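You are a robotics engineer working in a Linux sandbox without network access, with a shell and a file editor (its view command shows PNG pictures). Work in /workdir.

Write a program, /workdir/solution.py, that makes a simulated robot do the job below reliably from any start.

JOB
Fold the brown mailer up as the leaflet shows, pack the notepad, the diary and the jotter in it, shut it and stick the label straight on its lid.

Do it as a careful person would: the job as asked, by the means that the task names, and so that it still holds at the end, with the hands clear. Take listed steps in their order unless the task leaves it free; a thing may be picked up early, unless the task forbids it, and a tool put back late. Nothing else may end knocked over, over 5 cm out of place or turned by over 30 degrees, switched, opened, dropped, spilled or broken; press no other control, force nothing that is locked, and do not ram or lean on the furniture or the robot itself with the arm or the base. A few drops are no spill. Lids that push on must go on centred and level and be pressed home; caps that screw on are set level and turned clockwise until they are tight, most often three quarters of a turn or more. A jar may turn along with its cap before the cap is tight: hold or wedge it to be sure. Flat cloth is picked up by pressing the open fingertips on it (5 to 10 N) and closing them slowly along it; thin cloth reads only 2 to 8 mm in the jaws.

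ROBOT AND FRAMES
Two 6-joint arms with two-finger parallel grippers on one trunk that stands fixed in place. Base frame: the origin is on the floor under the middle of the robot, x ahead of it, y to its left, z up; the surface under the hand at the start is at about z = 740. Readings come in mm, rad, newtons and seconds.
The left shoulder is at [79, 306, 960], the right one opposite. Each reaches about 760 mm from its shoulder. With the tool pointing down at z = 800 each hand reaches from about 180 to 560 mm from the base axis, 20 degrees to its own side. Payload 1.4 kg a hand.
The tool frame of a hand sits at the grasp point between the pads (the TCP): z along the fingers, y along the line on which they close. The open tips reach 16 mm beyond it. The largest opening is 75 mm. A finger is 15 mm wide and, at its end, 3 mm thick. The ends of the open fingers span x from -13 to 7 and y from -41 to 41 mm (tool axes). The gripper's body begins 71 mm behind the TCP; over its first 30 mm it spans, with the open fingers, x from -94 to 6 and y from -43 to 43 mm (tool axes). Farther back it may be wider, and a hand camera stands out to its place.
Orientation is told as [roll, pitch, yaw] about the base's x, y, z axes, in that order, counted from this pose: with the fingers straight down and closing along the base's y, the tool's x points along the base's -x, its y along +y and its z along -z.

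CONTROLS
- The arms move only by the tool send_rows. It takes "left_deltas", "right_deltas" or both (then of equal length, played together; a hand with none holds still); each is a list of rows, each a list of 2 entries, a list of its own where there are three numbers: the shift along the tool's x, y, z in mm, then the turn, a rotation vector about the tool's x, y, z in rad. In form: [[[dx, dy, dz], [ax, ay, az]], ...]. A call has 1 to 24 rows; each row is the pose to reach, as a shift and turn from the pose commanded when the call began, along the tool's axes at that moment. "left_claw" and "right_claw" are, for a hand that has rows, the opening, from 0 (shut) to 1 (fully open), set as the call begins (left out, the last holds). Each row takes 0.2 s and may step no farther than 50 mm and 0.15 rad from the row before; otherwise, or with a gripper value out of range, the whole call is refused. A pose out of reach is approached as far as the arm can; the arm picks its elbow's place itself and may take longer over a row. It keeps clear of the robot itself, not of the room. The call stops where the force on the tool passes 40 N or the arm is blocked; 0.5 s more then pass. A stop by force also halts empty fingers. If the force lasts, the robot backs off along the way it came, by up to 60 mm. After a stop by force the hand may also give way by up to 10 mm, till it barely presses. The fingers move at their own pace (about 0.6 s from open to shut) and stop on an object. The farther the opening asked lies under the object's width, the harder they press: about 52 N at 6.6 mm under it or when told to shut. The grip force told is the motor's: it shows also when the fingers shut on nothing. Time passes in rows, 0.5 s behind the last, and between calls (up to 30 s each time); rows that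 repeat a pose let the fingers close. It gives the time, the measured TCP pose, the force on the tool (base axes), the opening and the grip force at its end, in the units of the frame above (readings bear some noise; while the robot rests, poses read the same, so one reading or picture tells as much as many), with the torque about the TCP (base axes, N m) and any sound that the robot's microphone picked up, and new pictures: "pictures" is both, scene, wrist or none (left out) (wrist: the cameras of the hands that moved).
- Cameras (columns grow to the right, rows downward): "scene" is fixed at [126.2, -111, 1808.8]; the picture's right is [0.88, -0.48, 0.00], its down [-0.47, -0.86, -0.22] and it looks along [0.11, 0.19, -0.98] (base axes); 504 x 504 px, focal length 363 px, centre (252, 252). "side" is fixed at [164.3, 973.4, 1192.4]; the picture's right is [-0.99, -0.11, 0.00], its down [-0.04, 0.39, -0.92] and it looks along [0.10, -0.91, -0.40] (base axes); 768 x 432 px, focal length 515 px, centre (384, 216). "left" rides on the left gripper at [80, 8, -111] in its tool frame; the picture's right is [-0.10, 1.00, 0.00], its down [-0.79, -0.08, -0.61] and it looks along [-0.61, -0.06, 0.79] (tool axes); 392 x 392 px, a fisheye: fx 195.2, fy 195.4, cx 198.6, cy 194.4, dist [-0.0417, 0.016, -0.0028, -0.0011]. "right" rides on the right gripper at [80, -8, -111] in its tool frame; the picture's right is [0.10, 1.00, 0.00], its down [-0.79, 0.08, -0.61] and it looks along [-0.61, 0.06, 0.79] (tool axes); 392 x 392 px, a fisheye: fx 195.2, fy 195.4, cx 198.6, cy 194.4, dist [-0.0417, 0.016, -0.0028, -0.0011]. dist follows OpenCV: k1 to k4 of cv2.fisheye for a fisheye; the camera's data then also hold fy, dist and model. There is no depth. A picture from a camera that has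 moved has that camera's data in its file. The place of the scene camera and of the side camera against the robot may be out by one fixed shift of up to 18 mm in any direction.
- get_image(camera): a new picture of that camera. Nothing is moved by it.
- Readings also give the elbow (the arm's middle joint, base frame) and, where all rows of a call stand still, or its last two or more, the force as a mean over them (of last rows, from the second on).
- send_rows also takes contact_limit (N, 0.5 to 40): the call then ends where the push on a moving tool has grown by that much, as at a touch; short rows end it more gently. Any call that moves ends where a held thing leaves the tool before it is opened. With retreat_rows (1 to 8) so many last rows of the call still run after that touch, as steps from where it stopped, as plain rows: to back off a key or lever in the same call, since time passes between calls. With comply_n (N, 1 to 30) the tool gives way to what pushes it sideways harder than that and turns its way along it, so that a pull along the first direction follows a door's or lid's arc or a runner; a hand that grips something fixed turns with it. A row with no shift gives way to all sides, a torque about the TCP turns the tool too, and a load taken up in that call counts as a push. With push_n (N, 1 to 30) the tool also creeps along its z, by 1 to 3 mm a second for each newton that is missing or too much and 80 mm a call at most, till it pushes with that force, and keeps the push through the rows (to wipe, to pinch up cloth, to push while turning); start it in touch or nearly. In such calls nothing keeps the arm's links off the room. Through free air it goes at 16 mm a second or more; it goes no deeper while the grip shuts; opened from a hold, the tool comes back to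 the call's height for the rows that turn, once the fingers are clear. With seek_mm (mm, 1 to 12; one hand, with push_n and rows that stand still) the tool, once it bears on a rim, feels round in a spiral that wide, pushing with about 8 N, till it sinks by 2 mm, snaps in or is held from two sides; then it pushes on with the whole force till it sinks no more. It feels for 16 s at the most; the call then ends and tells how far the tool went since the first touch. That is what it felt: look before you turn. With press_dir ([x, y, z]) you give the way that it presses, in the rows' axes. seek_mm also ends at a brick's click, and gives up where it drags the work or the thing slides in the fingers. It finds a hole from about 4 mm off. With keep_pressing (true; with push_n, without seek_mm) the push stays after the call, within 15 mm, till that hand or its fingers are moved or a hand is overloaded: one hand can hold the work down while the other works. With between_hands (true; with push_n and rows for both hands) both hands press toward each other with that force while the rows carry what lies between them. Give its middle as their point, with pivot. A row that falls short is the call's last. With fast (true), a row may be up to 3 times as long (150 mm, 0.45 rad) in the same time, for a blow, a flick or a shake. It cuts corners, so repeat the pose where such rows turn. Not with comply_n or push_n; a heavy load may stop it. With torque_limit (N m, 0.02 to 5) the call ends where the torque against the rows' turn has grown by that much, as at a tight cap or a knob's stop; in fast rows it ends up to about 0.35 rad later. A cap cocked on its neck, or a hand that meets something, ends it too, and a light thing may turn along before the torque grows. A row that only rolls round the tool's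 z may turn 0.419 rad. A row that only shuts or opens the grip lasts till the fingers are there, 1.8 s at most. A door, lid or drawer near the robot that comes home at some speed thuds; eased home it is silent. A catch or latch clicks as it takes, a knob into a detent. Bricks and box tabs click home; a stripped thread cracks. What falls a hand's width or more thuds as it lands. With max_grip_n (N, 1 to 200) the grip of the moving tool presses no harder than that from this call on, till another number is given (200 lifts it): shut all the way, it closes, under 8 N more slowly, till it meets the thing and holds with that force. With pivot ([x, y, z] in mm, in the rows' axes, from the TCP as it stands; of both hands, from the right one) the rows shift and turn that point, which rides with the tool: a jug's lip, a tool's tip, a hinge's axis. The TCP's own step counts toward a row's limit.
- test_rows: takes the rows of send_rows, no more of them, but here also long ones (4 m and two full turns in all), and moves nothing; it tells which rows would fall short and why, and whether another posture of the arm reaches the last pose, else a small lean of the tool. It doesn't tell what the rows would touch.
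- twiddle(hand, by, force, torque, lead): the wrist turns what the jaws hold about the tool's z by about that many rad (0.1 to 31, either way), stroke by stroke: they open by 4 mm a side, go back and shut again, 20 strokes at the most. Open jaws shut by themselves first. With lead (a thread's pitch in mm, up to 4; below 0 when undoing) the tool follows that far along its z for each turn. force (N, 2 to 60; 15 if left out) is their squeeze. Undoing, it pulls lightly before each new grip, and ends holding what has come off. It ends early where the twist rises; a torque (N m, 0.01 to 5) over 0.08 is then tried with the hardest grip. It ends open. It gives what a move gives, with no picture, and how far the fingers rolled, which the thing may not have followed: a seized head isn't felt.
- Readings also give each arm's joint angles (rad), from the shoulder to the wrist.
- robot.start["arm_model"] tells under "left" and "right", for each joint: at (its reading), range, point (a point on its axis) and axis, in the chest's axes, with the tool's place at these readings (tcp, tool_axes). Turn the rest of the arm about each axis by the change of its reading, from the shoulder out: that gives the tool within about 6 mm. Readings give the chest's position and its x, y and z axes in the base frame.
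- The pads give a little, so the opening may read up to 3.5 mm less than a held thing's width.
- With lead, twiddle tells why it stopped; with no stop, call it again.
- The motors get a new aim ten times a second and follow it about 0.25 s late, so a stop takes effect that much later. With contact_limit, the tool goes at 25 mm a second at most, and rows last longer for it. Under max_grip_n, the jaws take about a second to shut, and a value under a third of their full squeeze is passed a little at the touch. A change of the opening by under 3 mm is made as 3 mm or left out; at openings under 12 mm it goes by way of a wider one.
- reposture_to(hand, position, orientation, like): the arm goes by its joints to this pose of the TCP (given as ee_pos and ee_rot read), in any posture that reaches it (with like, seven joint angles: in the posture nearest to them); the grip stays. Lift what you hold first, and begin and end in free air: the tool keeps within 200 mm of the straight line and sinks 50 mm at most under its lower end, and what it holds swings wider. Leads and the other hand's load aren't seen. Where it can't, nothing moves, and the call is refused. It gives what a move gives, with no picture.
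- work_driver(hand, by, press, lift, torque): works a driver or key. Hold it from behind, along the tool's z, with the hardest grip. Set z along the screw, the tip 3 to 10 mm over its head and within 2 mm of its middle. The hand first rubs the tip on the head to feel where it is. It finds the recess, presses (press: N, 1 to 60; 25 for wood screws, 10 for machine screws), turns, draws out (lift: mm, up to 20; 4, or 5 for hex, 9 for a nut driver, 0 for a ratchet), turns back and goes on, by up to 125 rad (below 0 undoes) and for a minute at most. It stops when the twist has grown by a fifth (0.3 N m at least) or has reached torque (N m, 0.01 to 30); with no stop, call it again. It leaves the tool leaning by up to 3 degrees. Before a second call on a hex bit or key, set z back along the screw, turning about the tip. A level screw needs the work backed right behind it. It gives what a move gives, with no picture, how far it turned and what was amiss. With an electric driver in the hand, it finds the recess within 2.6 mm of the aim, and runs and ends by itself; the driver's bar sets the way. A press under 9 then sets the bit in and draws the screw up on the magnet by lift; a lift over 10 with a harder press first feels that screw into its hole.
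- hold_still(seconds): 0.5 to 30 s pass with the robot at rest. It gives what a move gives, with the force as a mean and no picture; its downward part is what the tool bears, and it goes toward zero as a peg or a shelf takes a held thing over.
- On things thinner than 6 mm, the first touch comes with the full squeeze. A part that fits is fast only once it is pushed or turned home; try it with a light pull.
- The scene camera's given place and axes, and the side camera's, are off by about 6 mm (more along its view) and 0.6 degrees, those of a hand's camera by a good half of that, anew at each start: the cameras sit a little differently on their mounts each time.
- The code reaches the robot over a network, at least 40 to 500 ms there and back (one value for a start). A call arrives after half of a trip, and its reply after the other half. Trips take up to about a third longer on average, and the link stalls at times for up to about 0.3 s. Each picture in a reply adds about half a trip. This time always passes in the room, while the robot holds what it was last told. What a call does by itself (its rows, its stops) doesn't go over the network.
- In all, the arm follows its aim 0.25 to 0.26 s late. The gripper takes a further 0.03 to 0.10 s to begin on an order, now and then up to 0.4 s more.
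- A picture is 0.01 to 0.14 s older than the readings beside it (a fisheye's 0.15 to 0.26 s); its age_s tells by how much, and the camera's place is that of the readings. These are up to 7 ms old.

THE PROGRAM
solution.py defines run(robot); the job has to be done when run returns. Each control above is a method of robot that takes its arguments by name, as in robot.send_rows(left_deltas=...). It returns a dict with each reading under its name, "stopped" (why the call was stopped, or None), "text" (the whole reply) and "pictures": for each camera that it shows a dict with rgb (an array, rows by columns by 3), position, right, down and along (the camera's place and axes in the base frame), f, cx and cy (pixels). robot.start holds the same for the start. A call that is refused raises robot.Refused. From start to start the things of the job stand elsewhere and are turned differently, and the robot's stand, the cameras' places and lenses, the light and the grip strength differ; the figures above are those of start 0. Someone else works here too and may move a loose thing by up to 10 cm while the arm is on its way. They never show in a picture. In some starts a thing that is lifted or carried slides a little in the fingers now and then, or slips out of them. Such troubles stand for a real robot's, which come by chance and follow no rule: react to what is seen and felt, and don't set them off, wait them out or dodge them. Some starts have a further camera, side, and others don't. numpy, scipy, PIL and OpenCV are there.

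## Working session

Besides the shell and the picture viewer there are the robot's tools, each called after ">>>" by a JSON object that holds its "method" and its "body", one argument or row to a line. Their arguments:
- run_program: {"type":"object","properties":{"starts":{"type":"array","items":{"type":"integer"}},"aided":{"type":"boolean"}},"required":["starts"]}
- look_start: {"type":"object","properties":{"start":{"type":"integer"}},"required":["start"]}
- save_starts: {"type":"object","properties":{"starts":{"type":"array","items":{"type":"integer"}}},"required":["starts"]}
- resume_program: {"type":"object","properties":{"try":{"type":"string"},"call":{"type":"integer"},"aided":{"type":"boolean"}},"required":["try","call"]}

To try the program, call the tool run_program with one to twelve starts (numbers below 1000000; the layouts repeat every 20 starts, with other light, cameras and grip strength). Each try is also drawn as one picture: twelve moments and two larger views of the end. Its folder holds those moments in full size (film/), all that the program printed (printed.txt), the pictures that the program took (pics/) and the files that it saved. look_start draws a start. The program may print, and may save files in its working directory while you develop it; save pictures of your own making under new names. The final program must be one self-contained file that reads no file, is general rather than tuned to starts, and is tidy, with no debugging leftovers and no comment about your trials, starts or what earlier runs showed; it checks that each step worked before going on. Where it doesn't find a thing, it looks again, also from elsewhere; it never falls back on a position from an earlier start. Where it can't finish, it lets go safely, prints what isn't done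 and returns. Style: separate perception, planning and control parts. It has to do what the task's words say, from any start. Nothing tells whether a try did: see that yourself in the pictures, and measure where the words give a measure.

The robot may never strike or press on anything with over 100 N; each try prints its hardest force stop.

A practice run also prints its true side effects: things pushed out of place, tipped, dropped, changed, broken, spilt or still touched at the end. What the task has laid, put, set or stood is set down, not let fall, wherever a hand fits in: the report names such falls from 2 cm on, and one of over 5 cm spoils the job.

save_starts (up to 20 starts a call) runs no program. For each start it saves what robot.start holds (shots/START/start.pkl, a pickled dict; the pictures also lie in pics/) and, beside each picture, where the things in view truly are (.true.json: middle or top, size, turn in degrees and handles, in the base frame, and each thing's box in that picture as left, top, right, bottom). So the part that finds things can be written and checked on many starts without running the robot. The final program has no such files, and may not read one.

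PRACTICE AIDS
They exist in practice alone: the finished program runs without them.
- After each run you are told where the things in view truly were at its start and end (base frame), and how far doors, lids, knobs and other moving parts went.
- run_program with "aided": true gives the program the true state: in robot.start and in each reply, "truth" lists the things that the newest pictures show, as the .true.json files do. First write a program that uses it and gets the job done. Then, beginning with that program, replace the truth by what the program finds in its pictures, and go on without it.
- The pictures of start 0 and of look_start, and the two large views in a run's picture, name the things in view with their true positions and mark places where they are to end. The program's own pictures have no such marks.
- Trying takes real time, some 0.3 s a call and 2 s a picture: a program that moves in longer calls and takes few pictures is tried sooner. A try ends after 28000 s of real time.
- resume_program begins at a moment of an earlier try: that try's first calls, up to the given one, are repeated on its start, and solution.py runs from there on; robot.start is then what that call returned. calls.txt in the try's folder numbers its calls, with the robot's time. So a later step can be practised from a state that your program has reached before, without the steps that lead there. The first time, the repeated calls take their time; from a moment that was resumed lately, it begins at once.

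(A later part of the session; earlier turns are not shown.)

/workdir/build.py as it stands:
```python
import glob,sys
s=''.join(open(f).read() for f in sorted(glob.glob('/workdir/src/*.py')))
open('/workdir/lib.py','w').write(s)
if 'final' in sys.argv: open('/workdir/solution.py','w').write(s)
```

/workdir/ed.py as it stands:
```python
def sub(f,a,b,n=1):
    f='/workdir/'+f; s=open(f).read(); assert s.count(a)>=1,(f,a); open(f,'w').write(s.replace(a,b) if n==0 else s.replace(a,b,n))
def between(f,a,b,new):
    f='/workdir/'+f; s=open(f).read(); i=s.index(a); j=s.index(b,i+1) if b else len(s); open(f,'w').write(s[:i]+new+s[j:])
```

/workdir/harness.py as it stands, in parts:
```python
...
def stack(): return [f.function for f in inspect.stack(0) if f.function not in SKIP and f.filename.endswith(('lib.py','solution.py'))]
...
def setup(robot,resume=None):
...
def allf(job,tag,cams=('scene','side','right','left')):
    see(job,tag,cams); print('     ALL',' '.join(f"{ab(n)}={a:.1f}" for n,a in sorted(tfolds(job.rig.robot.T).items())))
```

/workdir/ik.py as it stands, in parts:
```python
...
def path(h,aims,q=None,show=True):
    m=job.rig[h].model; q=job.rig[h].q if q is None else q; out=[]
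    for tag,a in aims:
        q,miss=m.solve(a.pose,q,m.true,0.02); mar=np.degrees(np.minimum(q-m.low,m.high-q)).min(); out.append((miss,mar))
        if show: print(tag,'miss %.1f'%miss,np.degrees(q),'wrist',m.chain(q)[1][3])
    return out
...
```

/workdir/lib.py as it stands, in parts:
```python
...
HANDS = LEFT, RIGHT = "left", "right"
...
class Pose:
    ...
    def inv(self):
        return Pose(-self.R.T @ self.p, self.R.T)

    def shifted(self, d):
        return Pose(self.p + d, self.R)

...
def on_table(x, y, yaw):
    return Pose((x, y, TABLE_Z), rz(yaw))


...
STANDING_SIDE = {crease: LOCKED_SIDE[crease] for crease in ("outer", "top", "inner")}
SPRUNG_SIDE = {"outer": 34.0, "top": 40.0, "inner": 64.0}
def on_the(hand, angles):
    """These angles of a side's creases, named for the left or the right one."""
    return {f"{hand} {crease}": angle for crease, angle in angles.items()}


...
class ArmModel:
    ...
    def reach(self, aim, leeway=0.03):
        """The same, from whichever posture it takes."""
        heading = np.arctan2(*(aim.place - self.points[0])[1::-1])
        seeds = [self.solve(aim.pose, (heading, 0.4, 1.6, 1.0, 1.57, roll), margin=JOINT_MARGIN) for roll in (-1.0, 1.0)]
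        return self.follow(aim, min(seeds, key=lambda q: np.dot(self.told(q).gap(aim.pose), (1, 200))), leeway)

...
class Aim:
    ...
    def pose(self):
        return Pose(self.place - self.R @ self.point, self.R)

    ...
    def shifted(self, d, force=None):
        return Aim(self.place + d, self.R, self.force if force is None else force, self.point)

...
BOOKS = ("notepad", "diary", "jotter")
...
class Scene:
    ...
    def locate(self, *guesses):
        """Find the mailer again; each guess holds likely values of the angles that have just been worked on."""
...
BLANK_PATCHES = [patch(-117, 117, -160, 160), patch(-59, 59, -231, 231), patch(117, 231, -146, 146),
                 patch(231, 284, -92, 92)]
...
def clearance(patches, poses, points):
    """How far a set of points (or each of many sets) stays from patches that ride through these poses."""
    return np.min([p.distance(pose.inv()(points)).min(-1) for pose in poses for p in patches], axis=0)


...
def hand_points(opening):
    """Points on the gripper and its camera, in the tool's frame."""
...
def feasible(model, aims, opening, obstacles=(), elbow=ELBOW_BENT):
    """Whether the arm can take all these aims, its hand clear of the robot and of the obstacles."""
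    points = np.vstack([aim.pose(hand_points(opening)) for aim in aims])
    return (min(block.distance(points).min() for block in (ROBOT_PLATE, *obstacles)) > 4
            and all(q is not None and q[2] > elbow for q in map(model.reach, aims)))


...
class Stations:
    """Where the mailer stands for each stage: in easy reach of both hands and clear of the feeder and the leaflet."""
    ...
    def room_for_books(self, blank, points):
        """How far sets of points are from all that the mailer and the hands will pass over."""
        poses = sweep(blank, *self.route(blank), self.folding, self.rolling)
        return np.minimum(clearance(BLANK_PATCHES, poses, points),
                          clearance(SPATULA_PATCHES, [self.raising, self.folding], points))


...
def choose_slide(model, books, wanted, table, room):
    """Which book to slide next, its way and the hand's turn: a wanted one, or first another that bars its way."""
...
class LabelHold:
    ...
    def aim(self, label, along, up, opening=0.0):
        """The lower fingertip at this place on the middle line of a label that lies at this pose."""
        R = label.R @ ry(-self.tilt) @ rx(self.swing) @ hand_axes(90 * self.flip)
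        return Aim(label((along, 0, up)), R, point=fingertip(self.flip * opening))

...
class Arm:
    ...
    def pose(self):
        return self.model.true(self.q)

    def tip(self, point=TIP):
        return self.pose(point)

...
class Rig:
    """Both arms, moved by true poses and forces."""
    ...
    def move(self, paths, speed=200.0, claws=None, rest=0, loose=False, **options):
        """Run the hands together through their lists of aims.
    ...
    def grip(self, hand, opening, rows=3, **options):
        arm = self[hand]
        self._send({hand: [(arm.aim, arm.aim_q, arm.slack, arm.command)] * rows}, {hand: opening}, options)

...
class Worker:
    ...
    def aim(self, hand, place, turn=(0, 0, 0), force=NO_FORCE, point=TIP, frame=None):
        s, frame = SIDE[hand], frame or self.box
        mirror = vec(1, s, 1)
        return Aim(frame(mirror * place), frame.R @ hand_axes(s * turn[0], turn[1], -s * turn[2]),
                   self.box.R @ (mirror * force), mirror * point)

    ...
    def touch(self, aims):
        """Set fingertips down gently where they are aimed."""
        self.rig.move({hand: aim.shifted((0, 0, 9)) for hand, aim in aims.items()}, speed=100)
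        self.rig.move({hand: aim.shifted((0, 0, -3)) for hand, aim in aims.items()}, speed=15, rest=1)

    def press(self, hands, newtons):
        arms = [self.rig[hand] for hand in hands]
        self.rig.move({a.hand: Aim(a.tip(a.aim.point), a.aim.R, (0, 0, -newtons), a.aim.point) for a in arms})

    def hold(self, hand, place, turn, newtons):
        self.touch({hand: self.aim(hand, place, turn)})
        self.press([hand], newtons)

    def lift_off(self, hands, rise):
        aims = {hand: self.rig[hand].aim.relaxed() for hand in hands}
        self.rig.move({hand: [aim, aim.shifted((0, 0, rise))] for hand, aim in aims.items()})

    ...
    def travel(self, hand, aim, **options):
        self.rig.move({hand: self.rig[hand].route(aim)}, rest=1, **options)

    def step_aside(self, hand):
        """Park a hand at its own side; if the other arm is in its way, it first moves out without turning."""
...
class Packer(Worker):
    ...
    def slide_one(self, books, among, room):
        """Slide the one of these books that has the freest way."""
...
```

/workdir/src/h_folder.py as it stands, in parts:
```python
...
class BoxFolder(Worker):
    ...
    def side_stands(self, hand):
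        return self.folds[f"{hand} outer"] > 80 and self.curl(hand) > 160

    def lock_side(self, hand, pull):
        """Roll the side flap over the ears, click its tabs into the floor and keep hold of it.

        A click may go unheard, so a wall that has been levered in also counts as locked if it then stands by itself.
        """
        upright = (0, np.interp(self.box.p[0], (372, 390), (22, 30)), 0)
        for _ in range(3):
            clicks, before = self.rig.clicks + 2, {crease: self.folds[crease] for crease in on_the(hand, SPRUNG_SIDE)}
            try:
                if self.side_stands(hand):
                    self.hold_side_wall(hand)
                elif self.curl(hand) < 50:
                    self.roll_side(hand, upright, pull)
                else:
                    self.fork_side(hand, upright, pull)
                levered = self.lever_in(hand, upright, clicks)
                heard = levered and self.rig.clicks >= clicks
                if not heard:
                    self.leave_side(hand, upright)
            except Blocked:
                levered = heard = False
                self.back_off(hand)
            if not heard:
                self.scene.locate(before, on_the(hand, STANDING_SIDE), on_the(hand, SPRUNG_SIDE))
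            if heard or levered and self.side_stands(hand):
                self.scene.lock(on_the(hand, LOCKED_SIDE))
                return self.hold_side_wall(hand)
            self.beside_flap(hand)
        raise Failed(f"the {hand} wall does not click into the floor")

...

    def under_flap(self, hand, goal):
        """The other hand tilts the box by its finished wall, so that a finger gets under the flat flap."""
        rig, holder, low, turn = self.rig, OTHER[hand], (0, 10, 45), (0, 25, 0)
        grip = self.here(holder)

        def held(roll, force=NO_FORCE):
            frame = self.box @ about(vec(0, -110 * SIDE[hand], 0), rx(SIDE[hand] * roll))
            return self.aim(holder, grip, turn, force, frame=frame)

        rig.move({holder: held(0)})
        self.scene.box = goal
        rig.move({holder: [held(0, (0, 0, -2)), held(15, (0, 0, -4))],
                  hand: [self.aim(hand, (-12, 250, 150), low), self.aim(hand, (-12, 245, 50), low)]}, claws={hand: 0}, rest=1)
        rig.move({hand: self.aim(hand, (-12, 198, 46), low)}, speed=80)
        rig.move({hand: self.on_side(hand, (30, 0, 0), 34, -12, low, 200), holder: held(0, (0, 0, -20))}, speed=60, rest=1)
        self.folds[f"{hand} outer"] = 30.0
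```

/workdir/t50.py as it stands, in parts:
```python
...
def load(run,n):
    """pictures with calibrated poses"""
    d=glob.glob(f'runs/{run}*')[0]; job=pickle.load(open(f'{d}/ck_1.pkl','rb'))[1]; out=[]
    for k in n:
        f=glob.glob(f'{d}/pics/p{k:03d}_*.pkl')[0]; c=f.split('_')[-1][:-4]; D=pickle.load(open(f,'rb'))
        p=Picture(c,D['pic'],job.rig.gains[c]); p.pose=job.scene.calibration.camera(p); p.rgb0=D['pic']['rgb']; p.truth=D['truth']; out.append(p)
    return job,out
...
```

```bash
cd /workdir && cat src/i_packer.py && cat src/e_planning.py && cat ed.py
```

```text
class Packer(Worker):
    """Slides the books out of the mailer's way and, later, stacks them in it; the left hand does both."""

    def others(self, book, among=BOOKS):
        return [self.scene.books[name] for name in among if name != book]

    def grasp(self, book, among=BOOKS):
        return plan_grasp(self.rig[LEFT].model, self.scene.books[book], self.others(book, among))

    def sight(self, book, among, pictures=None):
        """Find a book again, searching for it if need be; tells whether it lay where it was thought to be."""
        books = self.scene.books
        before = books[book]
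        found = find_book(pictures, book) if pictures else None
        for point in (before.p, *((x, y, before.p[2]) for x, y in ((450, 330), (300, 330), (560, 230), (430, 480)))):
            if not found:
                pictures = self.look_at(LEFT, vec(*point))
                found = find_book(pictures, book)
        if not found:
            raise Failed(f"the {book} is not found")
        books[book] = found
        for other in among:
            if other != book and np.linalg.norm(books[other].p - found.p) < 220:
                books[other] = find_book(pictures, other) or books[other]
        return np.linalg.norm(found.p - before.p) < 12 and abs(wrap(found.yaw - before.yaw, 180)) < 10

    def make_room(self):
        scene, stations = self.scene, Stations(self.scene)

        def room(points, at_goal=True):
            return stations.room_for_books(self.box, points) if at_goal else clearance(BLANK_PATCHES, [self.box], points)

        for least in [10] * 7 + [0] * 3:
            books = [b for b in BOOKS if room(footprint(scene.books[b], BOOK)) < least or not self.grasp(b)]
            if not books:
                return
            self.slide_one(books, BOOKS, room)
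        raise Failed("the books cannot be got out of the way")

    def slide_one(self, books, among, room):
        """Slide the one of these books that has the freest way."""
        scene = self.scene
        book, way, R = choose_slide(self.rig[LEFT].model, {b: scene.books[b] for b in among}, books, scene.table, room)
        if not book:
            raise Failed(f"the {books[0]} is out of reach")
        if not self.sight(book, among):
            return
        top = Aim(scene.books[book].p, R)
        try:
            self.travel(LEFT, top.shifted((0, 0, 50)), claws={LEFT: 0})
            self.touch({LEFT: top})
            self.press([LEFT], 7)
            self.slide({LEFT: [vec(x, y, self.rig[LEFT].aim.place[2]) for x, y, _ in way]})
            self.lift_off([LEFT], 50)
        except Blocked:
            self.back_off(LEFT)
        scene.books[book] = Pose(way[-1], scene.books[book].R)
        self.sight(book, among)

    def pack(self):
        for layer in range(self.scene.packed, len(BOOKS)):
            book = BOOKS[layer]
            self.keep_box_in_place()
            for _ in range(4):
                try:
                    self.stow(self.fetch(book, BOOKS[layer:]), layer)
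                except Blocked:
                    self.set_down()
                if self.lies_packed(book, layer):
                    break
            else:
                raise Failed(f"the {book} does not get into the mailer")
            self.scene.packed += 1

    def fetch(self, book, among):
        """Pick a book up; gives the hand's lean."""
        rig = self.rig
        self.sight(book, among)
        for _ in range(6):
            grasp = self.grasp(book, among)
            if not grasp:
                self.slide_one([book], among, lambda points, _: clearance([patch(-70, 70, -120, 150)], [self.box], points))
                continue
            self.travel(LEFT, book_aim(*grasp, 110), claws={LEFT: FULL_OPENING})
            if self.sight(book, among, self.scene.look(LEFT)):
                break
        else:
            raise Failed(f"the {book} cannot be taken")
        pose, lean = grasp
        seen = self.scene.books[book]
        pose = Pose(seen.p, pose.R @ rz(wrap(seen.yaw - pose.yaw, 180)))
        rig.move({LEFT: book_aim(pose, lean, 26)}, rest=1)
        rig.move({LEFT: book_aim(pose, lean, 4)}, speed=30, rest=1)
        rig.grip(LEFT, 0, 6, max_grip_n=45)
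        if abs(rig[LEFT].width - BOOK[1]) > 6:
            raise Blocked(f"the {book} is not between the fingers")
        rig.move({LEFT: book_aim(pose, lean, 44)}, speed=60)
        return lean

    def in_box(self, lean, u, v, z, force=NO_FORCE):
        """The hand with a book across the box, tilted so that the gripper keeps off the upright lid."""
        return Aim(self.box((u, v, z)), self.box.R @ ry(-8) @ rz(-90) @ hand_axes(0, lean, 0), force, BOOK_GRIP)

    def stow(self, lean, layer):
        rig, rest = self.rig, 8 + BOOK[2] * layer
        self.travel(LEFT, self.in_box(lean, -15, 215, 46))
        self.scene.locate()
        rig.move({LEFT: [self.in_box(lean, *place, 100) for place in ((-15, 200), (-15, 60), (-8, 0))]}, speed=150, rest=1)
        rig.move({LEFT: self.in_box(lean, 0, 0, rest + 26)}, speed=80)
        rig.move({LEFT: [self.in_box(lean, 0, 0, rest + 1), self.in_box(lean, 0, 0, rest, (0, 0, -2))]}, speed=25, rest=1)
        rig.grip(LEFT, 63, 2)
        rig.move({LEFT: [self.in_box(lean, 0, 0, rest + 4), self.in_box(lean, -12, 0, 95)]}, speed=80)
        rig.move({LEFT: self.in_box(lean, -20, 20, 125)}, rest=1)

    def set_down(self):
        """After a stop: put a book that is still held down below the hand, and clear the hand."""
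        rig, arm = self.rig, self.rig[LEFT]
        with suppress(Blocked):
            if abs(arm.width - BOOK[1]) < 6:
                rig.move({LEFT: arm.aim.shifted((0, 0, TABLE_Z + 2 - arm.aim.place[2]))}, speed=25, contact_limit=8)
        with suppress(Blocked):
            rig.grip(LEFT, 68)
        self.back_off(LEFT)

    def lies_packed(self, book, layer):
        inside = table_grid(6, (-24, 25), (-40, 41), CARD + BOOK[2] * (layer + 1))
        picture = self.scene.look(LEFT)[0]
        self.rig.move({LEFT: self.in_box(0, -25, 215, 130)}, rest=1)
        self.scene.locate()
        return picture.at(cover(picture, book), self.box(inside)).mean() > 0.3


# =============================================================================
# Planning
# =============================================================================

class Block:
    """A box-shaped part of space, by the pose of its middle and its size."""

    def __init__(self, pose, size):
        self.inverse, self.half = pose.inv(), np.asarray(size) / 2

    def distance(self, points):
        """How far each point is outside it; negative inside."""
        beyond = np.abs(self.inverse(points)) - self.half
        return np.linalg.norm(beyond.clip(0), axis=-1) + beyond.max(-1).clip(max=0)


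def patch(near, far, right, left):
    """A rectangle of table in the mailer's frame, with all that is above it."""
    return Block(Pose(((near + far) / 2, (right + left) / 2, 0)), (far - near, left - right, 2000))


ROBOT_PLATE = Block(Pose((0, 0, 830)), (330, 900, 60))
BLANK_PATCHES = [patch(-117, 117, -160, 160), patch(-59, 59, -231, 231), patch(117, 231, -146, 146),
                 patch(231, 284, -92, 92)]
# Where the left hand comes lower than a book's top, and where the right hand comes lower than the feeder's.
SPATULA_PATCHES = [patch(60, 240, 0, 215)]
FOLDING_PATCHES = [patch(-120, 0, -160, 0), patch(-85, 0, -200, 0), patch(-55, 25, -283, 0), patch(0, 195, -252, 0)]
BOX_PATCHES = [patch(-70, 120, -160, 0)]


def footprint(pose, size):
    return laid(pose, outline_samples(rectangle(size), 12.0)[0])


def clearance(patches, poses, points):
    """How far a set of points (or each of many sets) stays from patches that ride through these poses."""
    return np.min([p.distance(pose.inv()(points)).min(-1) for pose in poses for p in patches], axis=0)


def sweep(*poses):
    return [a.toward(b, share) for a, b in zip(poses, poses[1:]) for share in np.linspace(0, 1, 6)]


def hand_points(opening):
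    """Points on the gripper and its camera, in the tool's frame."""
    finger = ((5, 16, 3), (-9, 16, 3), (5, 0, 8), (-20, 0, 8), (-40, -20, 13), (-65, -40, 19), (-94, -55, 23), (5, -55, 23))
    points = [(x, side * (opening / 2 + y), z) for x, z, thick in finger for y in (0, thick) for side in (1, -1)]
    points += [(x, y, z) for x in (-94, -44, 6) for y in (-43, 43) for z in (-71, -88)]
    points += [(x, y, z) for x in (-75, -17) for y in (-25, 25) for z in (-140, -190)]
    points += [(x, y, z) for x in (68, 103) for y in (-26, 26) for z in (-100, -136)]
    return np.array(points, float)


def feasible(model, aims, opening, obstacles=(), elbow=ELBOW_BENT):
    """Whether the arm can take all these aims, its hand clear of the robot and of the obstacles."""
    points = np.vstack([aim.pose(hand_points(opening)) for aim in aims])
    return (min(block.distance(points).min() for block in (ROBOT_PLATE, *obstacles)) > 4
            and all(q is not None and q[2] > elbow for q in map(model.reach, aims)))


def plan_press(model, hand, places):
    """How to turn a hand so that its fingertips can press on each of these places; None if it cannot.

    The more upright it stands, the better they grip.
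    """
    for yaw, forward, inward, elbow in ((0, 5, 10, ELBOW_BENT), (0, 15, 10, ELBOW_BENT), (0, 25, 8, 0.4), (0, 33, 5, 0.3),
                                        (-80, 0, 15, 0.4), (-80, -15, 15, 0.4), (0, 45, 5, 0.3)):
        R = hand_axes(SIDE[hand] * yaw, forward, -SIDE[hand] * inward)
        if feasible(model, [Aim(place + (0, 0, z), R) for place in places for z in (0, 50)], 0, elbow=elbow):
            return R
    return None


class Stations:
    """Where the mailer stands for each stage: in easy reach of both hands and clear of the feeder and the leaflet."""

    def __init__(self, scene):
        self.feeder, self.table = footprint(scene.feeder, FEEDER), scene.table
        self.folding = self._beside_feeder(396, 5, FOLDING_PATCHES, 150)
        self.rolling = self._beside_feeder(400, -3, BOX_PATCHES, 80)
        self.packing = self._beside_feeder(360, 0, BOX_PATCHES, 80)
        for x in range(335, 304, -5):
            self.raising = self._beside_feeder(x, 5, BLANK_PATCHES, 130, self.folding)
            if self._far_room([self.raising]) > 12:
                break

    def _beside_feeder(self, x, yaw, patches, limit, then=None):
        for y in range(0, limit + 1, 5):
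            pose = on_table(x, y, yaw)
            if clearance(patches, sweep(pose, then or pose), self.feeder) > 12:
                break
        return pose

    def _far_room(self, poses):
        edge = np.linspace((284, -92), (284, 92), 9)
        return min(self.table.room(laid(pose, edge)).min() for pose in poses)

    def route(self, blank):
        """The poses through which the flat blank is slid to where its walls are raised."""
        def cost(via):
            poses = sweep(blank, via, self.raising)
            tight = max(14 - clearance(BLANK_PATCHES, poses[1:], self.feeder), 0) + max(8 - self._far_room(poses[1:]), 0)
            return 10 * tight + np.linalg.norm(via.p - middle.p) + 2 * abs(via.yaw - middle.yaw)

        middle = blank.toward(self.raising, 0.5)
        return [min((on_table(*middle.p[:2] + (dx, dy), yaw) for dx in (0, -25) for dy in (0, 25, 50)
                     for yaw in (middle.yaw, blank.yaw, self.raising.yaw)), key=cost), self.raising]

    def room_for_books(self, blank, points):
        """How far sets of points are from all that the mailer and the hands will pass over."""
        poses = sweep(blank, *self.route(blank), self.folding, self.rolling)
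        return np.minimum(clearance(BLANK_PATCHES, poses, points),
                          clearance(SPATULA_PATCHES, [self.raising, self.folding], points))


# ---- Books -------------------------------------------------------------------

BOOK_GRIP = TIP - (5, 0, 0)


def book_block(pose):
    return Block(pose @ Pose((0, 0, -BOOK[2] / 2)), BOOK)


def clearance_of(blocks, outlines):
    """How far the outline of a book's top (or each of many) is from these books."""
    return np.min([block.distance(outlines - (0, 0, BOOK[2] / 2)).min(-1) for block in blocks], axis=0, initial=999)


def book_aim(book, lean, height, force=NO_FORCE):
    """The hand astride a book's middle, its fingertips this high over the book's underside."""
    return Aim(book((0, 0, height - BOOK[2])), book.R @ hand_axes(0, lean, 0), force, BOOK_GRIP)


def plan_grasp(model, book, others):
    """The book's pose, turned the way the hand takes it, and the hand's lean; None if it cannot be taken there."""
    turns = sorted((book @ Pose(R=rz(turn)) for turn in (0, 180)), key=lambda pose: abs(wrap(pose.yaw + 45)))
    for lean in (10, 0, 20):
        for pose in turns:
            aims = [book_aim(pose, lean, height) for height in (4, 50, 110)]
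            if feasible(model, aims, FULL_OPENING, map(book_block, others)):
                return pose, lean
    return None


def cheapest_ways(tolls, start):
    """From one cell of a grid to each other: the least sum of tolls, and the cell passed last on that way."""
    cells = np.arange(tolls.size).reshape(tolls.shape)
    pairs = ((cells[1:], cells[:-1], 1), (cells[:, 1:], cells[:, :-1], 1),
             (cells[1:, 1:], cells[:-1, :-1], 2 ** 0.5), (cells[1:, :-1], cells[:-1, 1:], 2 ** 0.5))
    a, b, lengths = np.hstack([[a.ravel(), b.ravel(), np.full(a.size, length)] for a, b, length in pairs])
    a, b = a.astype(int), b.astype(int)
    graph = sparse.csr_matrix((lengths * (tolls.flat[a] + tolls.flat[b]) / 2, (a, b)), shape=(tolls.size,) * 2)
    return dijkstra(graph, directed=False, indices=start, return_predecessors=True)


def plan_slide(model, book, others, table, room):
    """The way, or its first leg, to where a book is out of the way and easy to take; the hand's turn; the cost.

    room(points, at_goal) tells how far sets of points are from what must stay free, at the goal or on the way.
    """
    grid = table_grid(12, (200, 700), (60, 640), book.p[2])
    places = grid.reshape(-1, 3)
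    outlines = places[:, None] + footprint(book, BOOK) - book.p
    apart = clearance_of(map(book_block, others), outlines)
    on_table_by = table.room(outlines).min(1)
    tight = (18 - apart).clip(0) + (10 - room(outlines, False)).clip(0) + (10 - on_table_by).clip(0)
    tight += (np.linalg.norm(places - model.points[0], axis=1) - 560).clip(0, 60) / 4
    start = np.linalg.norm(places - book.p, axis=1).argmin()
    costs, before = cheapest_ways((12 + 4 * tight).reshape(grid.shape[:2]), start)
    lacking = (24 - room(outlines, True)).clip(0)
    costs += 8 * lacking ** 2 + 20 * (25 - on_table_by).clip(0) + 10 * (36 - apart).clip(0)
    easy = (places[:, 0] > 270) & (np.linalg.norm(places - model.points[0], axis=1) < 510)
    for i in np.flatnonzero(easy)[np.argsort(costs[easy])][:60]:
        if all(plan_grasp(model, Pose(places[i] + (dx, 0, 0), book.R), others) for dx in (-8, 8)):
            way = [i]
            while way[0] != start:
                way.insert(0, before[way[0]])
            way = np.vstack([ndimage.uniform_filter1d(places[way], 3, axis=0, mode="nearest")[1:-1], places[i]])
            for leg in (way, way[:len(way) // 2 + 1]):
                R = plan_press(model, LEFT, (book.p, *leg[::-6]))
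                if R is not None:
                    return leg, R, costs[i] - np.linalg.norm(places[i] - book.p)
    return None


def choose_slide(model, books, wanted, table, room):
    """Which book to slide next, its way and the hand's turn: a wanted one, or first another that bars its way."""
    def plan(name, free):
        return plan_slide(model, books[name], [pose for other, pose in books.items() if other != name], table, free)

    def off_way(points, at_goal):
        return np.minimum(room(points, True), clearance_of(lane, points)) if at_goal else room(points, False)

    plans = {name: found for name in wanted if (found := plan(name, room))}
    if not plans:
        return None, None, None
    name = min(plans, key=lambda n: plans[n][2])
    lane = [book_block(Pose(place, books[name].R)) for place in plans[name][0][::-2]]
    for other in books:
        if other != name and clearance_of(lane, footprint(books[other], BOOK)) < 4 and (found := plan(other, off_way)):
            if np.linalg.norm(found[0][-1] - books[other].p) > 20:
                return other, *found[:2]
    return name, *plans[name][:2]


# ---- Label -------------------------------------------------------------------

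LABEL_PLACE = Pose((2, -20, 60))        # the label's middle on the shut lid, as the leaflet shows it


class LabelHold:
    """A way for the right hand to hold the label's near end between its pads.

    The pads' plane is tilted from the vertical; within it the fingers are swung sideways, either finger below.
    """

    PINCH = -31.0           # where the fingertips are, along the label from its middle
    DROOP = 6.5             # how much the label sags from the pads' plane

    def __init__(self, tilt, swing, flip):
        self.tilt, self.swing, self.flip = tilt, swing, flip
        length, slope = LABEL[0] / 2 - self.PINCH, np.radians(90 - tilt)
        self.landing = vec(LABEL[0] / 2 - length * np.cos(slope), 3 + length * np.sin(slope))

    def aim(self, label, along, up, opening=0.0):
        """The lower fingertip at this place on the middle line of a label that lies at this pose."""
        R = label.R @ ry(-self.tilt) @ rx(self.swing) @ hand_axes(90 * self.flip)
        return Aim(label((along, 0, up)), R, point=fingertip(self.flip * opening))

    def over(self, label, height):
        """The label's far end this high over where it is to land."""
        return self.aim(label, *self.landing + (0, height))

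    def descent(self, label):
        return [self.aim(label, *place) for place in np.linspace(self.landing, (self.PINCH - 2, 7), 4)]

    def carried(self, tool):
        """The pose of the label as it stands out from the fingers of a hand at this pose."""
        R = tool.R @ self.aim(Pose(), 0, 0).R.T @ ry(90 - self.tilt + self.DROOP)
        return Pose(tool(TIP), R) @ Pose((-self.PINCH, 0, 0))

    def taking(self, label):
        return [self.aim(label, *place, 40) for place in ((-62, 40), (-58, -16), (self.PINCH, -16), (-42, 75))]

    def laying(self, box):
        label = box @ LABEL_PLACE
        return [self.over(label, 33), *self.descent(label), self.aim(label, -72, 10, 14), self.aim(label, -62, 80, 14)]


def label_holds(model, scene):
    """The holds in which the label can be taken from its feeder, the flattest and straightest first."""
    feeder = Block(scene.feeder, FEEDER)
    holds = [LabelHold(*way) for way in product((50, 42, 35), (-45, -30, -15, 0, 15, 30, 45, 52, 58), (1, -1))]
    for hold in sorted(holds, key=lambda hold: abs(hold.swing) - 2 * hold.tilt):
        aims = hold.taking(scene.label)
        if feeder.distance(aims[2].pose(hand_points(40))[2:]).min() > -3 and feasible(model, aims, 40):
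            yield hold


def label_stations(scene):
    """Where the shut mailer may be slid to be labelled, the nearest first."""
    box, feeder = scene.box, footprint(scene.feeder, FEEDER)
    moves = [on_table(x, box.p[1] + dy, yaw) for x in (360, 395, 430) for dy in (0, 50, 100, -50, -100)
             for yaw in (0, 15, 30, 45, -20)]
    moves.sort(key=lambda pose: np.dot(box.gap(pose), (1, 300)))
    return [pose for pose in moves if clearance([patch(-62, 62, -110, 110)], sweep(box, pose)[1:], feeder) > 20]
def sub(f,a,b,n=1):
    f='/workdir/'+f; s=open(f).read(); assert s.count(a)>=1,(f,a); open(f,'w').write(s.replace(a,b) if n==0 else s.replace(a,b,n))
def between(f,a,b,new):
    f='/workdir/'+f; s=open(f).read(); i=s.index(a); j=s.index(b,i+1) if b else len(s); open(f,'w').write(s[:i]+new+s[j:])
```

```bash
cd /workdir && python3 - <<'E'
from ed import *
f='src/h_folder.py'
sub(f,'''        A click may go unheard, so a wall that has been levered in also counts as locked if it then stands by itself.
''','''        A click may go unheard, so a wall that stands by itself after it was levered in is pressed home and counts too.
''')
sub(f,'''            if heard or levered and self.side_stands(hand):
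                self.scene.lock''','''            if not heard and levered and self.side_stands(hand):
                self.press_home(hand)
                self.scene.locate(on_the(hand, STANDING_SIDE), on_the(hand, SPRUNG_SIDE))
            if heard or levered and self.side_stands(hand):
                self.scene.lock''')
sub(f,'''    def under_flap(self, hand, goal):''','''    def press_home(self, hand):
        """Push the tabs of a standing wall all the way into their slots, from above."""
        rig, turn, clicks = self.rig, (-60, 15, 0), self.rig.clicks
        rig.move({hand: [self.aim(hand, place, turn) for place in ((-20, 110, 120), (-8, 103, 85))]}, claws={hand: 0})
        self.touch({hand: self.aim(hand, (-8, 103, 61), turn)})
        for newtons in (12, 17, 22):
            if rig.clicks == clicks:
                self.press([hand], newtons)
                rig.grip(hand, 0, 2)
        self.lift_off([hand], 50)

    def under_flap(self, hand, goal):''')
E
python3 build.py; python3 - <<'E'
import re
L=[l.split() for l in open('/workdir/runs/168_start217/calls.txt') if l[0].isdigit()]
s='';prev=None;n=0;first=0
out=[]
for l in L:
    k=l[3] if len(l)>3 else '?'
    if k!=prev:
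        if prev: out.append(f"{first}:{prev[0]}{n}")
        prev=k;n=0;first=l[0]
    n+=1
print(' '.join(out[70:150]))
E
cat > solution.py <<'E'
import sys; sys.path.insert(0,'/workdir'); from harness import *
@guard
def run(robot):
    job=setup(robot,('169_start237',72))
    w=job(Packer); sc=job.scene; st=Stations(sc)
    def room(points, at_goal=True):
        return st.room_for_books(w.box, points) if at_goal else clearance(BLANK_PATCHES, [w.box], points)
    book,way,R=choose_slide(w.rig[LEFT].model,sc.books,['jotter'],sc.table,room)
    print(book,way[::4],R)
    _s=Rig._send
    def snd(rig,*a,**k):
        try: _s(rig,*a,**k)
        finally:
            a_=rig[LEFT]; print('  ',rig.robot.n,stack()[:2],'tip',a_.tip(),'aim',a_.aim.place,'F',a_.force,'q',np.degrees(a_.q))
            T=see(job,'s',('scene','side','left')); t=T.get('jotter'); print('      jotter',t and (job.offset(t['centre']),t['yaw']))
    Rig._send=snd
    w.slide_one(['jotter'],BOOKS,room)
E
```

```text
202:s1 203:g3 206:s4 210:g3 213:s11 224:g3 227:s5 232:g3 235:s3 238:g3 241:s3 244:g3 247:s4 251:g3 254:s2 256:g3 259:s3 262:g3 265:s3 268:g3 271:s7 278:g3 281:s8 289:g3 292:s5 297:g3 300:s3 303:g3 306:s15 321:g3 324:s21 345:g3 348:s5 353:g3 356:s1 357:g2 359:s1 360:g1 361:s5 366:g3 369:s6 375:g1 376:s1 377:g3 380:s1 381:g2 383:s1 384:g1 385:s5 390:g3 393:s6 399:g1 400:s1 401:g3 404:s1 405:g2 407:s1 408:g1 409:s5 414:g3 417:s6 423:g1 424:s1 425:g6 431:s5 436:g3 439:s10 449:g3 452:s7 459:g3 462:s7 469:g3 472:s4 476:g3 479:s15 494:g3 497:s2 499:g2 501:t32 533:s8
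```

>>> {"method": "resume_program", "body": {
  "try": "169_start237",
  "call": 72,
  "aided": true
}}

```text
start 237: the program ran to its end; ended at 165 s after 53 calls; force stops 1, the hardest at 40 N; side effects: none; picture: runs/170_start237/film.png
truly, at the start (base frame, mm): brown mailer middle [413.0, 83.0, 741.0], turned -108.0 degrees; notepad middle [314.0, 399.0, 748.0], turned 102.0 degrees; brown mailer inside top [416.0, 82.0, 743.0], turned -108.0 degrees; diary middle [488.0, 427.0, 748.0], turned 89.0 degrees; jotter middle [627.0, 350.0, 748.0], turned -63.0 degrees; label middle [421.0, -219.0, 815.0], turned -97.0 degrees; brown mailer right front ear middle [290.0, -15.0, 741.0], turned to -0.0 degrees (shut 90.0, open 0.0); brown mailer left front ear middle [370.0, 235.0, 741.0], turned to -0.0 degrees (shut 90.0, open 0.0); brown mailer right outer wall middle [370.0, -47.0, 741.0], turned to 0.0 degrees (shut 90.0, open 0.0); brown mailer right wall top middle [361.0, -78.0, 741.0], turned to 0.0 degrees (shut 90.0, open 0.0); brown mailer right inner wall middle [351.0, -108.0, 741.0], turned to 0.0 degrees (shut 90.0, open 0.0); brown mailer front wall middle [329.0, 110.0, 741.0], turned to 0.0 degrees (shut 90.0, open 0.0); brown mailer left outer wall middle [455.0, 214.0, 741.0], turned to 0.0 degrees (shut 90.0, open 0.0); brown mailer left wall top middle [465.0, 245.0, 741.0], turned to 0.0 degrees (shut 90.0, open 0.0); brown mailer right back ear middle [455.0, -68.0, 741.0], turned to 0.0 degrees (shut 90.0, open 0.0); brown mailer left inner wall middle [474.0, 275.0, 741.0], turned to 0.0 degrees (shut 90.0, open 0.0)
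truly, at the end (base frame, mm): brown mailer middle [413.0, 83.0, 741.0], turned -108.0 degrees; notepad middle [313.0, 429.0, 748.0], turned 103.0 degrees; brown mailer inside top [416.0, 82.0, 743.0], turned -108.0 degrees; diary middle [488.0, 427.0, 748.0], turned 89.0 degrees; jotter middle [684.0, 320.0, 768.0], turned -60.0 degrees; label middle [421.0, -219.0, 815.0], turned -97.0 degrees; label feeder middle [459.0, -223.0, 777.0], turned -97.0 degrees; brown mailer right inner wall middle [351.0, -108.0, 741.0], turned to 0.0 degrees (shut 90.0, open 0.0); brown mailer right back ear middle [455.0, -68.0, 741.0], turned to 0.0 degrees (shut 90.0, open 0.0); brown mailer right lid wing middle [544.0, -83.0, 741.0], turned to 0.0 degrees (shut 90.0, open 0.0); brown mailer right wall top middle [361.0, -78.0, 741.0], turned to 0.0 degrees (shut 90.0, open 0.0); brown mailer left inner wall middle [474.0, 275.0, 741.0], turned to 0.0 degrees (shut 90.0, open 0.0); brown mailer right outer wall middle [370.0, -47.0, 741.0], turned to 0.0 degrees (shut 90.0, open 0.0); brown mailer left wall top middle [465.0, 245.0, 741.0], turned to 0.0 degrees (shut 90.0, open 0.0); brown mailer left front ear middle [370.0, 235.0, 741.0], turned to -0.0 degrees (shut 90.0, open 0.0); brown mailer left outer wall middle [455.0, 214.0, 741.0], turned to 0.0 degrees (shut 90.0, open 0.0)
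truly, parts that move: brown mailer right front ear turns from 90 (shut) to 0 (open) degrees: -0 at the start, -0 to -0 on the way, -0 at the end; brown mailer left front ear turns from 90 (shut) to 0 (open) degrees: -0 at the start, -0 to -0 on the way, -0 at the end; brown mailer right outer wall turns from 90 (shut) to 0 (open) degrees: 0 at the start, 0 to 0 on the way, 0 at the end; brown mailer right wall top turns from 90 (shut) to 0 (open) degrees: 0 at the start, 0 to 0 on the way, 0 at the end; brown mailer right inner wall turns from 90 (shut) to 0 (open) degrees: 0 at the start, 0 to 0 on the way, 0 at the end; brown mailer front wall turns from 90 (shut) to 0 (open) degrees: 0 at the start, 0 to 0 on the way, 0 at the end; brown mailer left outer wall turns from 90 (shut) to 0 (open) degrees: 0 at the start, 0 to 0 on the way, 0 at the end; brown mailer left wall top turns from 90 (shut) to 0 (open) degrees: 0 at the start, 0 to 0 on the way, 0 at the end
```

```bash
cd /workdir && ./lg 170 | cut -c1-220
```

```text
#### 170_start237
resumed at 72 off 0.3
jotter [[680. 324. 756.]
 [632. 324. 756.]
 [588. 348. 756.]
 [584. 396. 756.]
 [572. 444. 756.]
 [556. 492. 756.]
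 [512. 536. 756.]
 [464. 564. 756.]] [[-1. 0. 1.]
 [-0. 1. -0.]
 [-1. -0. -1.]]
 73 ['snd', 'travel'] tip [592. 322. 881.] aim [590. 322. 881.] F [2. 1. 1.] q [-3. 35. 84. 22. 90. -0.]
 [76] s (405,81,-18)
 jotter (array([709., 327., 748.]), -53.0)
 [78] slide_one jotter [711. 327.] 127 moved 0 err 2,-1,-0
 79 ['snd', 'travel'] tip [707. 326. 804.] aim [711. 327. 806.] F [-10. -1. 0.] q [-5. 64. 53. 17. 82. -1.]
 [82] s (406,81,-18)
 jotter (array([709., 327., 748.]), -53.0)
 83 ['snd', 'touch'] tip [708. 326. 764.] aim [711. 327. 765.] F [-4. -1. 3.] q [-5. 68. 54. 12. 82. -1.]
 [86] s (406,81,-18)
 jotter (array([709., 327., 748.]), -53.0)
 87 ['snd', 'touch'] tip [712. 327. 759.] aim [711. 327. 753.] F [-4. -1. 4.] q [-5. 69. 54. 10. 82. -1.]
 [90] s (406,81,-18)
 jotter (array([711., 327., 748.]), -53.0)
 91 ['snd', 'press'] tip [710. 327. 758.] aim [712. 327. 759.] F [-4. -1. 6.] q [-5. 70. 53. 12. 82. -2.]
 [94] s (406,81,-18)
 jotter (array([711., 327., 748.]), -53.0)
 [95] snd/slide: stopped in row 6 (left hand): the force on the tool passed its limit at 40 N (the readings are from after the stop); the commanded pose is now the measured one
 BLOCKED stopped in row 6 (left hand): the force on the tool passed its limit a snd/slide
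 95 ['snd', 'slide'] tip [656. 319. 747.] aim [656. 319. 747.] F [-3. -1. 1.] q [-5. 58. 78. -0. 81. -2.]
 [98] s (406,81,-18)
 jotter (array([679., 316., 768.]), -60.0)
 99 ['snd', 'back_off'] tip [655. 319. 746.] aim [656. 319. 747.] F [-3. -0. 0.] q [-5. 59. 77. -0. 81. -2.]
 [102] s (406,81,-18)
 jotter (array([679., 316., 768.]), -60.0)
 103 ['snd', 'back_off'] tip [630. 324. 773.] aim [630. 323. 774.] F [ 6. -0. -4.] q [-6. 51. 86. 0. 81. -2.]
 [106] s (406,81,-18)
 jotter (array([678., 317., 768.]), -60.0)
 107 ['snd', 'back_off'] tip [626. 325. 807.] aim [630. 323. 812.] F [-2. -0. -4.] q [-6. 46. 85. 6. 81. -3.]
 [110] s (406,81,-18)
 jotter (array([678., 317., 768.]), -60.0)
 111 ['snd', 'back_off'] tip [629. 325. 847.] aim [630. 323. 850.] F [ 2. -0. -2.] q [-6. 43. 81. 13. 81. -3.]
 [114] s (405,81,-18)
 jotter (array([678., 317., 768.]), -60.0)
 116 ['snd', 'back_off'] tip [627. 322. 885.] aim [630. 323. 888.] F [-1. 0. -2.] q [-5. 39. 79. 18. 81. -2.]
 [119] s (405,81,-18)
 jotter (array([678., 317., 768.]), -60.0)
 120 ['snd', 'travel'] tip [463. 566. 878.] aim [464. 564. 881.] F [-5. -3. 1.] q [-33. 32. 85. 33. 91. 0.]
 [123] s (405,81,-18)
 jotter (array([678., 317., 768.]), -60.0)
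 [125] slide_one jotter [685. 319.] 130 moved 330 err 7,3,10
END
```

```bash
cd /workdir && python3 - <<'E'
from ed import *
f='src/h_folder.py'
between(f,'    def press_home(self, hand):','    def under_flap','''    def press_home(self, hand):
        """Push the tabs of a standing wall all the way into their slots, from above."""
        turn = (-75, 10, 0)
        self.travel(hand, self.aim(hand, (-8, 110, 120), turn), claws={hand: 0})
        self.hold(hand, (-5, 103, 61), turn, 18)
        self.rig.grip(hand, 0, 2)
        self.lift_off([hand], 60)

''')
E
python3 build.py; cat > t80.py <<'E'
from harness import *
n,job=pickle.load(open('runs/169_start277/ck_8.pkl','rb'))
w=job(BoxFolder)
print(n)
for box in (on_table(360,15,0),on_table(385,152,3),on_table(400,20,-3),on_table(360,80,0),on_table(400,-10,0)):
  job.scene.box=box
  for turn in ((-60,15,0),(-75,10,0),(-75,10,10),(-85,5,10),(-90,0,10),(-45,20,0)):
    o=[]
    for h in HANDS:
        a=w.aim(h,(-5,103,61),turn); P=box.inv()(a.pose(hand_points(0)))
        q=job.rig[h].model.reach(a)
        o.append((h[0],round(P[:,0].max()),feasible(job.rig[h].model,[a,a.shifted((0,0,60))],0),None if q is None else np.degrees(q).round().astype(int).tolist()))
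    print(box.p[:2],turn,o)
E
python3 t80.py; tail -3 runs/169_start277/calls.txt
```

```text
318
[360.  15.] (-60, 15, 0) [('l', 55, True, [39, 24, 114, 29, 99, -22]), ('r', 55, True, [43, 28, 108, 32, 98, -19])]
[360.  15.] (-75, 10, 0) [('l', 45, True, [39, 27, 111, 34, 96, -37]), ('r', 45, True, [43, 30, 104, 37, 95, -33])]
[360.  15.] (-75, 10, 10) [('l', 44, True, [35, 21, 118, 26, 87, -40]), ('r', 44, True, [39, 24, 113, 28, 87, -36])]
[360.  15.] (-85, 5, 10) [('l', 38, True, [34, 23, 115, 32, 84, -50]), ('r', 38, True, [38, 26, 109, 33, 83, -47])]
[360.  15.] (-90, 0, 10) [('l', 38, True, [33, 26, 110, 38, 81, -57]), ('r', 38, True, [37, 29, 105, 39, 80, -53])]
[360.  15.] (-45, 20, 0) [('l', 58, True, [39, 22, 118, 23, 102, -8]), ('r', 58, True, [42, 26, 112, 26, 101, -5])]
[385. 152.] (-60, 15, 0) [('l', 55, True, [16, 16, 127, 22, 95, -42]), ('r', 55, True, [52, 53, 64, 52, 99, -12])]
[385. 152.] (-75, 10, 0) [('l', 45, True, [16, 18, 124, 28, 93, -56]), ('r', 45, True, [52, 56, 58, 58, 95, -27])]
[385. 152.] (-75, 10, 10) [('l', 44, True, [11, 15, 127, 25, 83, -61]), ('r', 44, True, [49, 47, 74, 43, 88, -29])]
[385. 152.] (-85, 5, 10) [('l', 38, True, [11, 18, 123, 32, 81, -71]), ('r', 38, True, [49, 50, 69, 49, 85, -39])]
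[385. 152.] (-90, 0, 10) [('l', 38, True, [10, 21, 118, 38, 80, -77]), ('r', 38, True, [48, 53, 63, 56, 81, -45])]
[385. 152.] (-45, 20, 0) [('l', 58, True, [15, 14, 131, 16, 96, -28]), ('r', 58, True, [52, 50, 71, 45, 103, 2])]
[400.  20.] (-60, 15, 0) [('l', 55, True, [34, 30, 106, 31, 97, -30]), ('r', 55, True, [40, 34, 98, 35, 98, -19])]
[400.  20.] (-75, 10, 0) [('l', 45, True, [34, 32, 102, 36, 95, -44]), ('r', 45, True, [40, 36, 95, 41, 95, -33])]
[400.  20.] (-75, 10, 10) [('l', 44, True, [30, 28, 108, 30, 85, -48]), ('r', 44, True, [36, 30, 104, 31, 87, -36])]
[400.  20.] (-85, 5, 10) [('l', 38, True, [30, 30, 104, 36, 83, -58]), ('r', 38, True, [36, 32, 100, 36, 83, -46])]
[400.  20.] (-90, 0, 10) [('l', 38, True, [29, 33, 99, 43, 81, -64]), ('r', 38, True, [35, 35, 95, 43, 80, -52])]
[400.  20.] (-45, 20, 0) [('l', 58, True, [34, 27, 110, 24, 100, -16]), ('r', 58, True, [40, 31, 103, 30, 102, -5])]
[360.  80.] (-60, 15, 0) [('l', 55, True, [30, 18, 124, 24, 97, -31]), ('r', 55, True, [49, 37, 93, 39, 99, -12])]
[360.  80.] (-75, 10, 0) [('l', 45, True, [30, 20, 121, 30, 95, -46]), ('r', 45, True, [49, 39, 89, 44, 95, -27])]
[360.  80.] (-75, 10, 10) [('l', 44, True, [25, 15, 126, 24, 85, -50]), ('r', 44, True, [46, 32, 100, 32, 88, -29])]
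[360.  80.] (-85, 5, 10) [('l', 38, True, [24, 18, 123, 30, 83, -60]), ('r', 38, True, [45, 34, 96, 37, 85, -40])]
[360.  80.] (-90, 0, 10) [('l', 38, True, [23, 21, 118, 37, 81, -66]), ('r', 38, True, [44, 37, 92, 43, 81, -46])]
[360.  80.] (-45, 20, 0) [('l', 58, True, [29, 15, 128, 18, 99, -17]), ('r', 58, True, [49, 34, 98, 33, 103, 2])]
[400. -10.] (-60, 15, 0) [('l', 55, True, [38, 33, 101, 34, 99, -23]), ('r', 55, True, [36, 31, 104, 32, 97, -26])]
[400. -10.] (-75, 10, 0) [('l', 45, True, [38, 35, 97, 39, 96, -37]), ('r', 45, True, [36, 33, 100, 38, 94, -40])]
[400. -10.] (-75, 10, 10) [('l', 44, True, [34, 30, 105, 31, 87, -40]), ('r', 44, True, [32, 28, 108, 30, 85, -43])]
[400. -10.] (-85, 5, 10) [('l', 38, True, [34, 32, 101, 37, 84, -51]), ('r', 38, True, [31, 30, 104, 36, 82, -53])]
[400. -10.] (-90, 0, 10) [('l', 38, True, [33, 35, 96, 43, 81, -57]), ('r', 38, True, [30, 33, 99, 42, 80, -59])]
[400. -10.] (-45, 20, 0) [('l', 58, True, [38, 30, 105, 28, 102, -9]), ('r', 58, True, [35, 28, 108, 26, 100, -12])]
320 509.4 s get_image
321 509.7 s get_image
322 509.9 s get_image
```

```bash
cd /workdir && grep -n -A8 "def hand_axes" lib.py; grep -n "^TIP" lib.py; python3 - <<'E'
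from ed import *
f='src/h_folder.py'
between(f,'    def press_home(self, hand):','    def under_flap','''    def press_home(self, hand):
        """Push the tabs of a standing wall all the way into their slots, from above."""
        turn = (-85, 8, 0)
        self.travel(hand, self.aim(hand, (-8, 105, 120), turn), claws={hand: 0})
        self.hold(hand, (-5, 100, 61), turn, 16)
        self.rig.grip(hand, 0, 2)
        self.lift_off([hand], 60)

''')
E
python3 build.py; cat > solution.py <<'E'
import sys; sys.path.insert(0,'/workdir'); from harness import *
@guard
def run(robot):
    job=setup(robot,('169_start277',8+310 and '8'))
    w=job(BoxFolder)
    allf(job,'before')
    WATCH.update({'press_home':('scene','right','left')})
    w.press_home(RIGHT); w.step_aside(RIGHT)
    allf(job,'right')
    w.press_home(LEFT)
    allf(job,'both')
E
```

```text
320:def hand_axes(yaw=0.0, forward=0.0, left=0.0):
321-    """The tool turned by yaw about the vertical, its fingers then swung forward and to the left."""
322-    swing = np.radians(vec(left, -forward, 0))
323-    return rot(swing) @ rz(yaw) @ TOOL_DOWN
324-
325-
326-def fingertip(opening):
327-    """The tip of the finger on the tool's +y side (-y for a negative opening)."""
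328-    return TIP + (0, opening / 2, 0)
212:TIP = vec(2, 0, 16)                                          # the shut fingertips in the tool's frame
```

>>> {"method": "resume_program", "body": {
  "try": "169_start277",
  "call": 318,
  "aided": true
}}

```text
start 277: the program ran to its end; ended at 548 s after 61 calls; force stops 0; side effects: none; picture: runs/171_start277/film.png
truly, at the start (base frame, mm): brown mailer middle [413.0, 83.0, 741.0], turned -108.0 degrees; notepad middle [314.0, 399.0, 748.0], turned 102.0 degrees; brown mailer inside top [416.0, 82.0, 743.0], turned -108.0 degrees; diary middle [488.0, 427.0, 748.0], turned 89.0 degrees; jotter middle [627.0, 350.0, 748.0], turned -63.0 degrees; label middle [421.0, -219.0, 815.0], turned -97.0 degrees; brown mailer right front ear middle [290.0, -15.0, 741.0], turned to -0.0 degrees (shut 90.0, open 0.0); brown mailer right outer wall middle [370.0, -47.0, 741.0], turned to 0.0 degrees (shut 90.0, open 0.0); brown mailer right wall top middle [361.0, -78.0, 741.0], turned to 0.0 degrees (shut 90.0, open 0.0); brown mailer right inner wall middle [351.0, -108.0, 741.0], turned to 0.0 degrees (shut 90.0, open 0.0); brown mailer left front ear middle [370.0, 235.0, 741.0], turned to -0.0 degrees (shut 90.0, open 0.0); brown mailer front wall middle [329.0, 110.0, 741.0], turned to 0.0 degrees (shut 90.0, open 0.0); brown mailer right back ear middle [455.0, -68.0, 741.0], turned to 0.0 degrees (shut 90.0, open 0.0); brown mailer left inner wall middle [474.0, 275.0, 741.0], turned to 0.0 degrees (shut 90.0, open 0.0); brown mailer left wall top middle [465.0, 245.0, 741.0], turned to 0.0 degrees (shut 90.0, open 0.0); brown mailer left outer wall middle [455.0, 214.0, 741.0],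 turned to 0.0 degrees (shut 90.0, open 0.0)
truly, at the end (base frame, mm): brown mailer middle [374.0, 12.0, 741.0], turned -92.0 degrees; notepad middle [312.0, 429.0, 748.0], turned 103.0 degrees; brown mailer inside top [378.0, 12.0, 743.0], turned -92.0 degrees; diary middle [488.0, 427.0, 748.0], turned 89.0 degrees; jotter middle [469.0, 567.0, 748.0], turned -62.0 degrees; label middle [421.0, -219.0, 815.0], turned -97.0 degrees; brown mailer left lid wing middle [437.0, 129.0, 858.0], turned to 4.4 degrees (shut 90.0, open 0.0); brown mailer left wall top middle [377.0, 118.0, 800.0], turned to 86.2 degrees (shut 90.0, open 0.0); brown mailer left inner wall middle [377.0, 114.0, 771.0], turned to 93.1 degrees (shut 90.0, open 0.0); brown mailer left outer wall middle [377.0, 121.0, 771.0], turned to 89.5 degrees (shut 90.0, open 0.0); brown mailer lid middle [435.0, 11.0, 857.0], turned to -0.8 degrees (shut 90.0, open 0.0); brown mailer tuck flap middle [437.0, 11.0, 940.0], turned to 0.0 degrees (shut 90.0, open 0.0); brown mailer front wall middle [315.0, 14.0, 770.0], turned to 90.6 degrees (shut 90.0, open 0.0); brown mailer back wall middle [433.0, 11.0, 771.0], turned to 89.4 degrees (shut 90.0, open 0.0); brown mailer right wall top middle [371.0, -93.0, 800.0], turned to 75.4 degrees (shut 90.0, open 0.0); brown mailer right inner wall middle [371.0, -89.0, 773.0], turned to 103.6 degrees (shut 90.0, open 0.0)
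truly, parts that move: brown mailer right front ear turns from 90 (shut) to 0 (open) degrees: -0 at the start, -78.9 to 167.4 on the way, 89.5 at the end; brown mailer right outer wall turns from 90 (shut) to 0 (open) degrees: 0 at the start, 0 to 90.5 on the way, 89.7 at the end; brown mailer right wall top turns from 90 (shut) to 0 (open) degrees: 0 at the start, 0 to 79.4 on the way, 75.4 at the end; brown mailer right inner wall turns from 90 (shut) to 0 (open) degrees: 0 at the start, 0 to 113 on the way, 103.6 at the end; brown mailer left front ear turns from 90 (shut) to 0 (open) degrees: -0 at the start, -78.9 to 171.5 on the way, 89.5 at the end; brown mailer front wall turns from 90 (shut) to 0 (open) degrees: 0 at the start, 0 to 162 on the way, 90.6 at the end; brown mailer right back ear turns from 90 (shut) to 0 (open) degrees: 0 at the start, 0 to 172 on the way, 89.5 at the end; brown mailer left inner wall turns from 90 (shut) to 0 (open) degrees: 0 at the start, 0 to 111.8 on the way, 93.1 at the end
```

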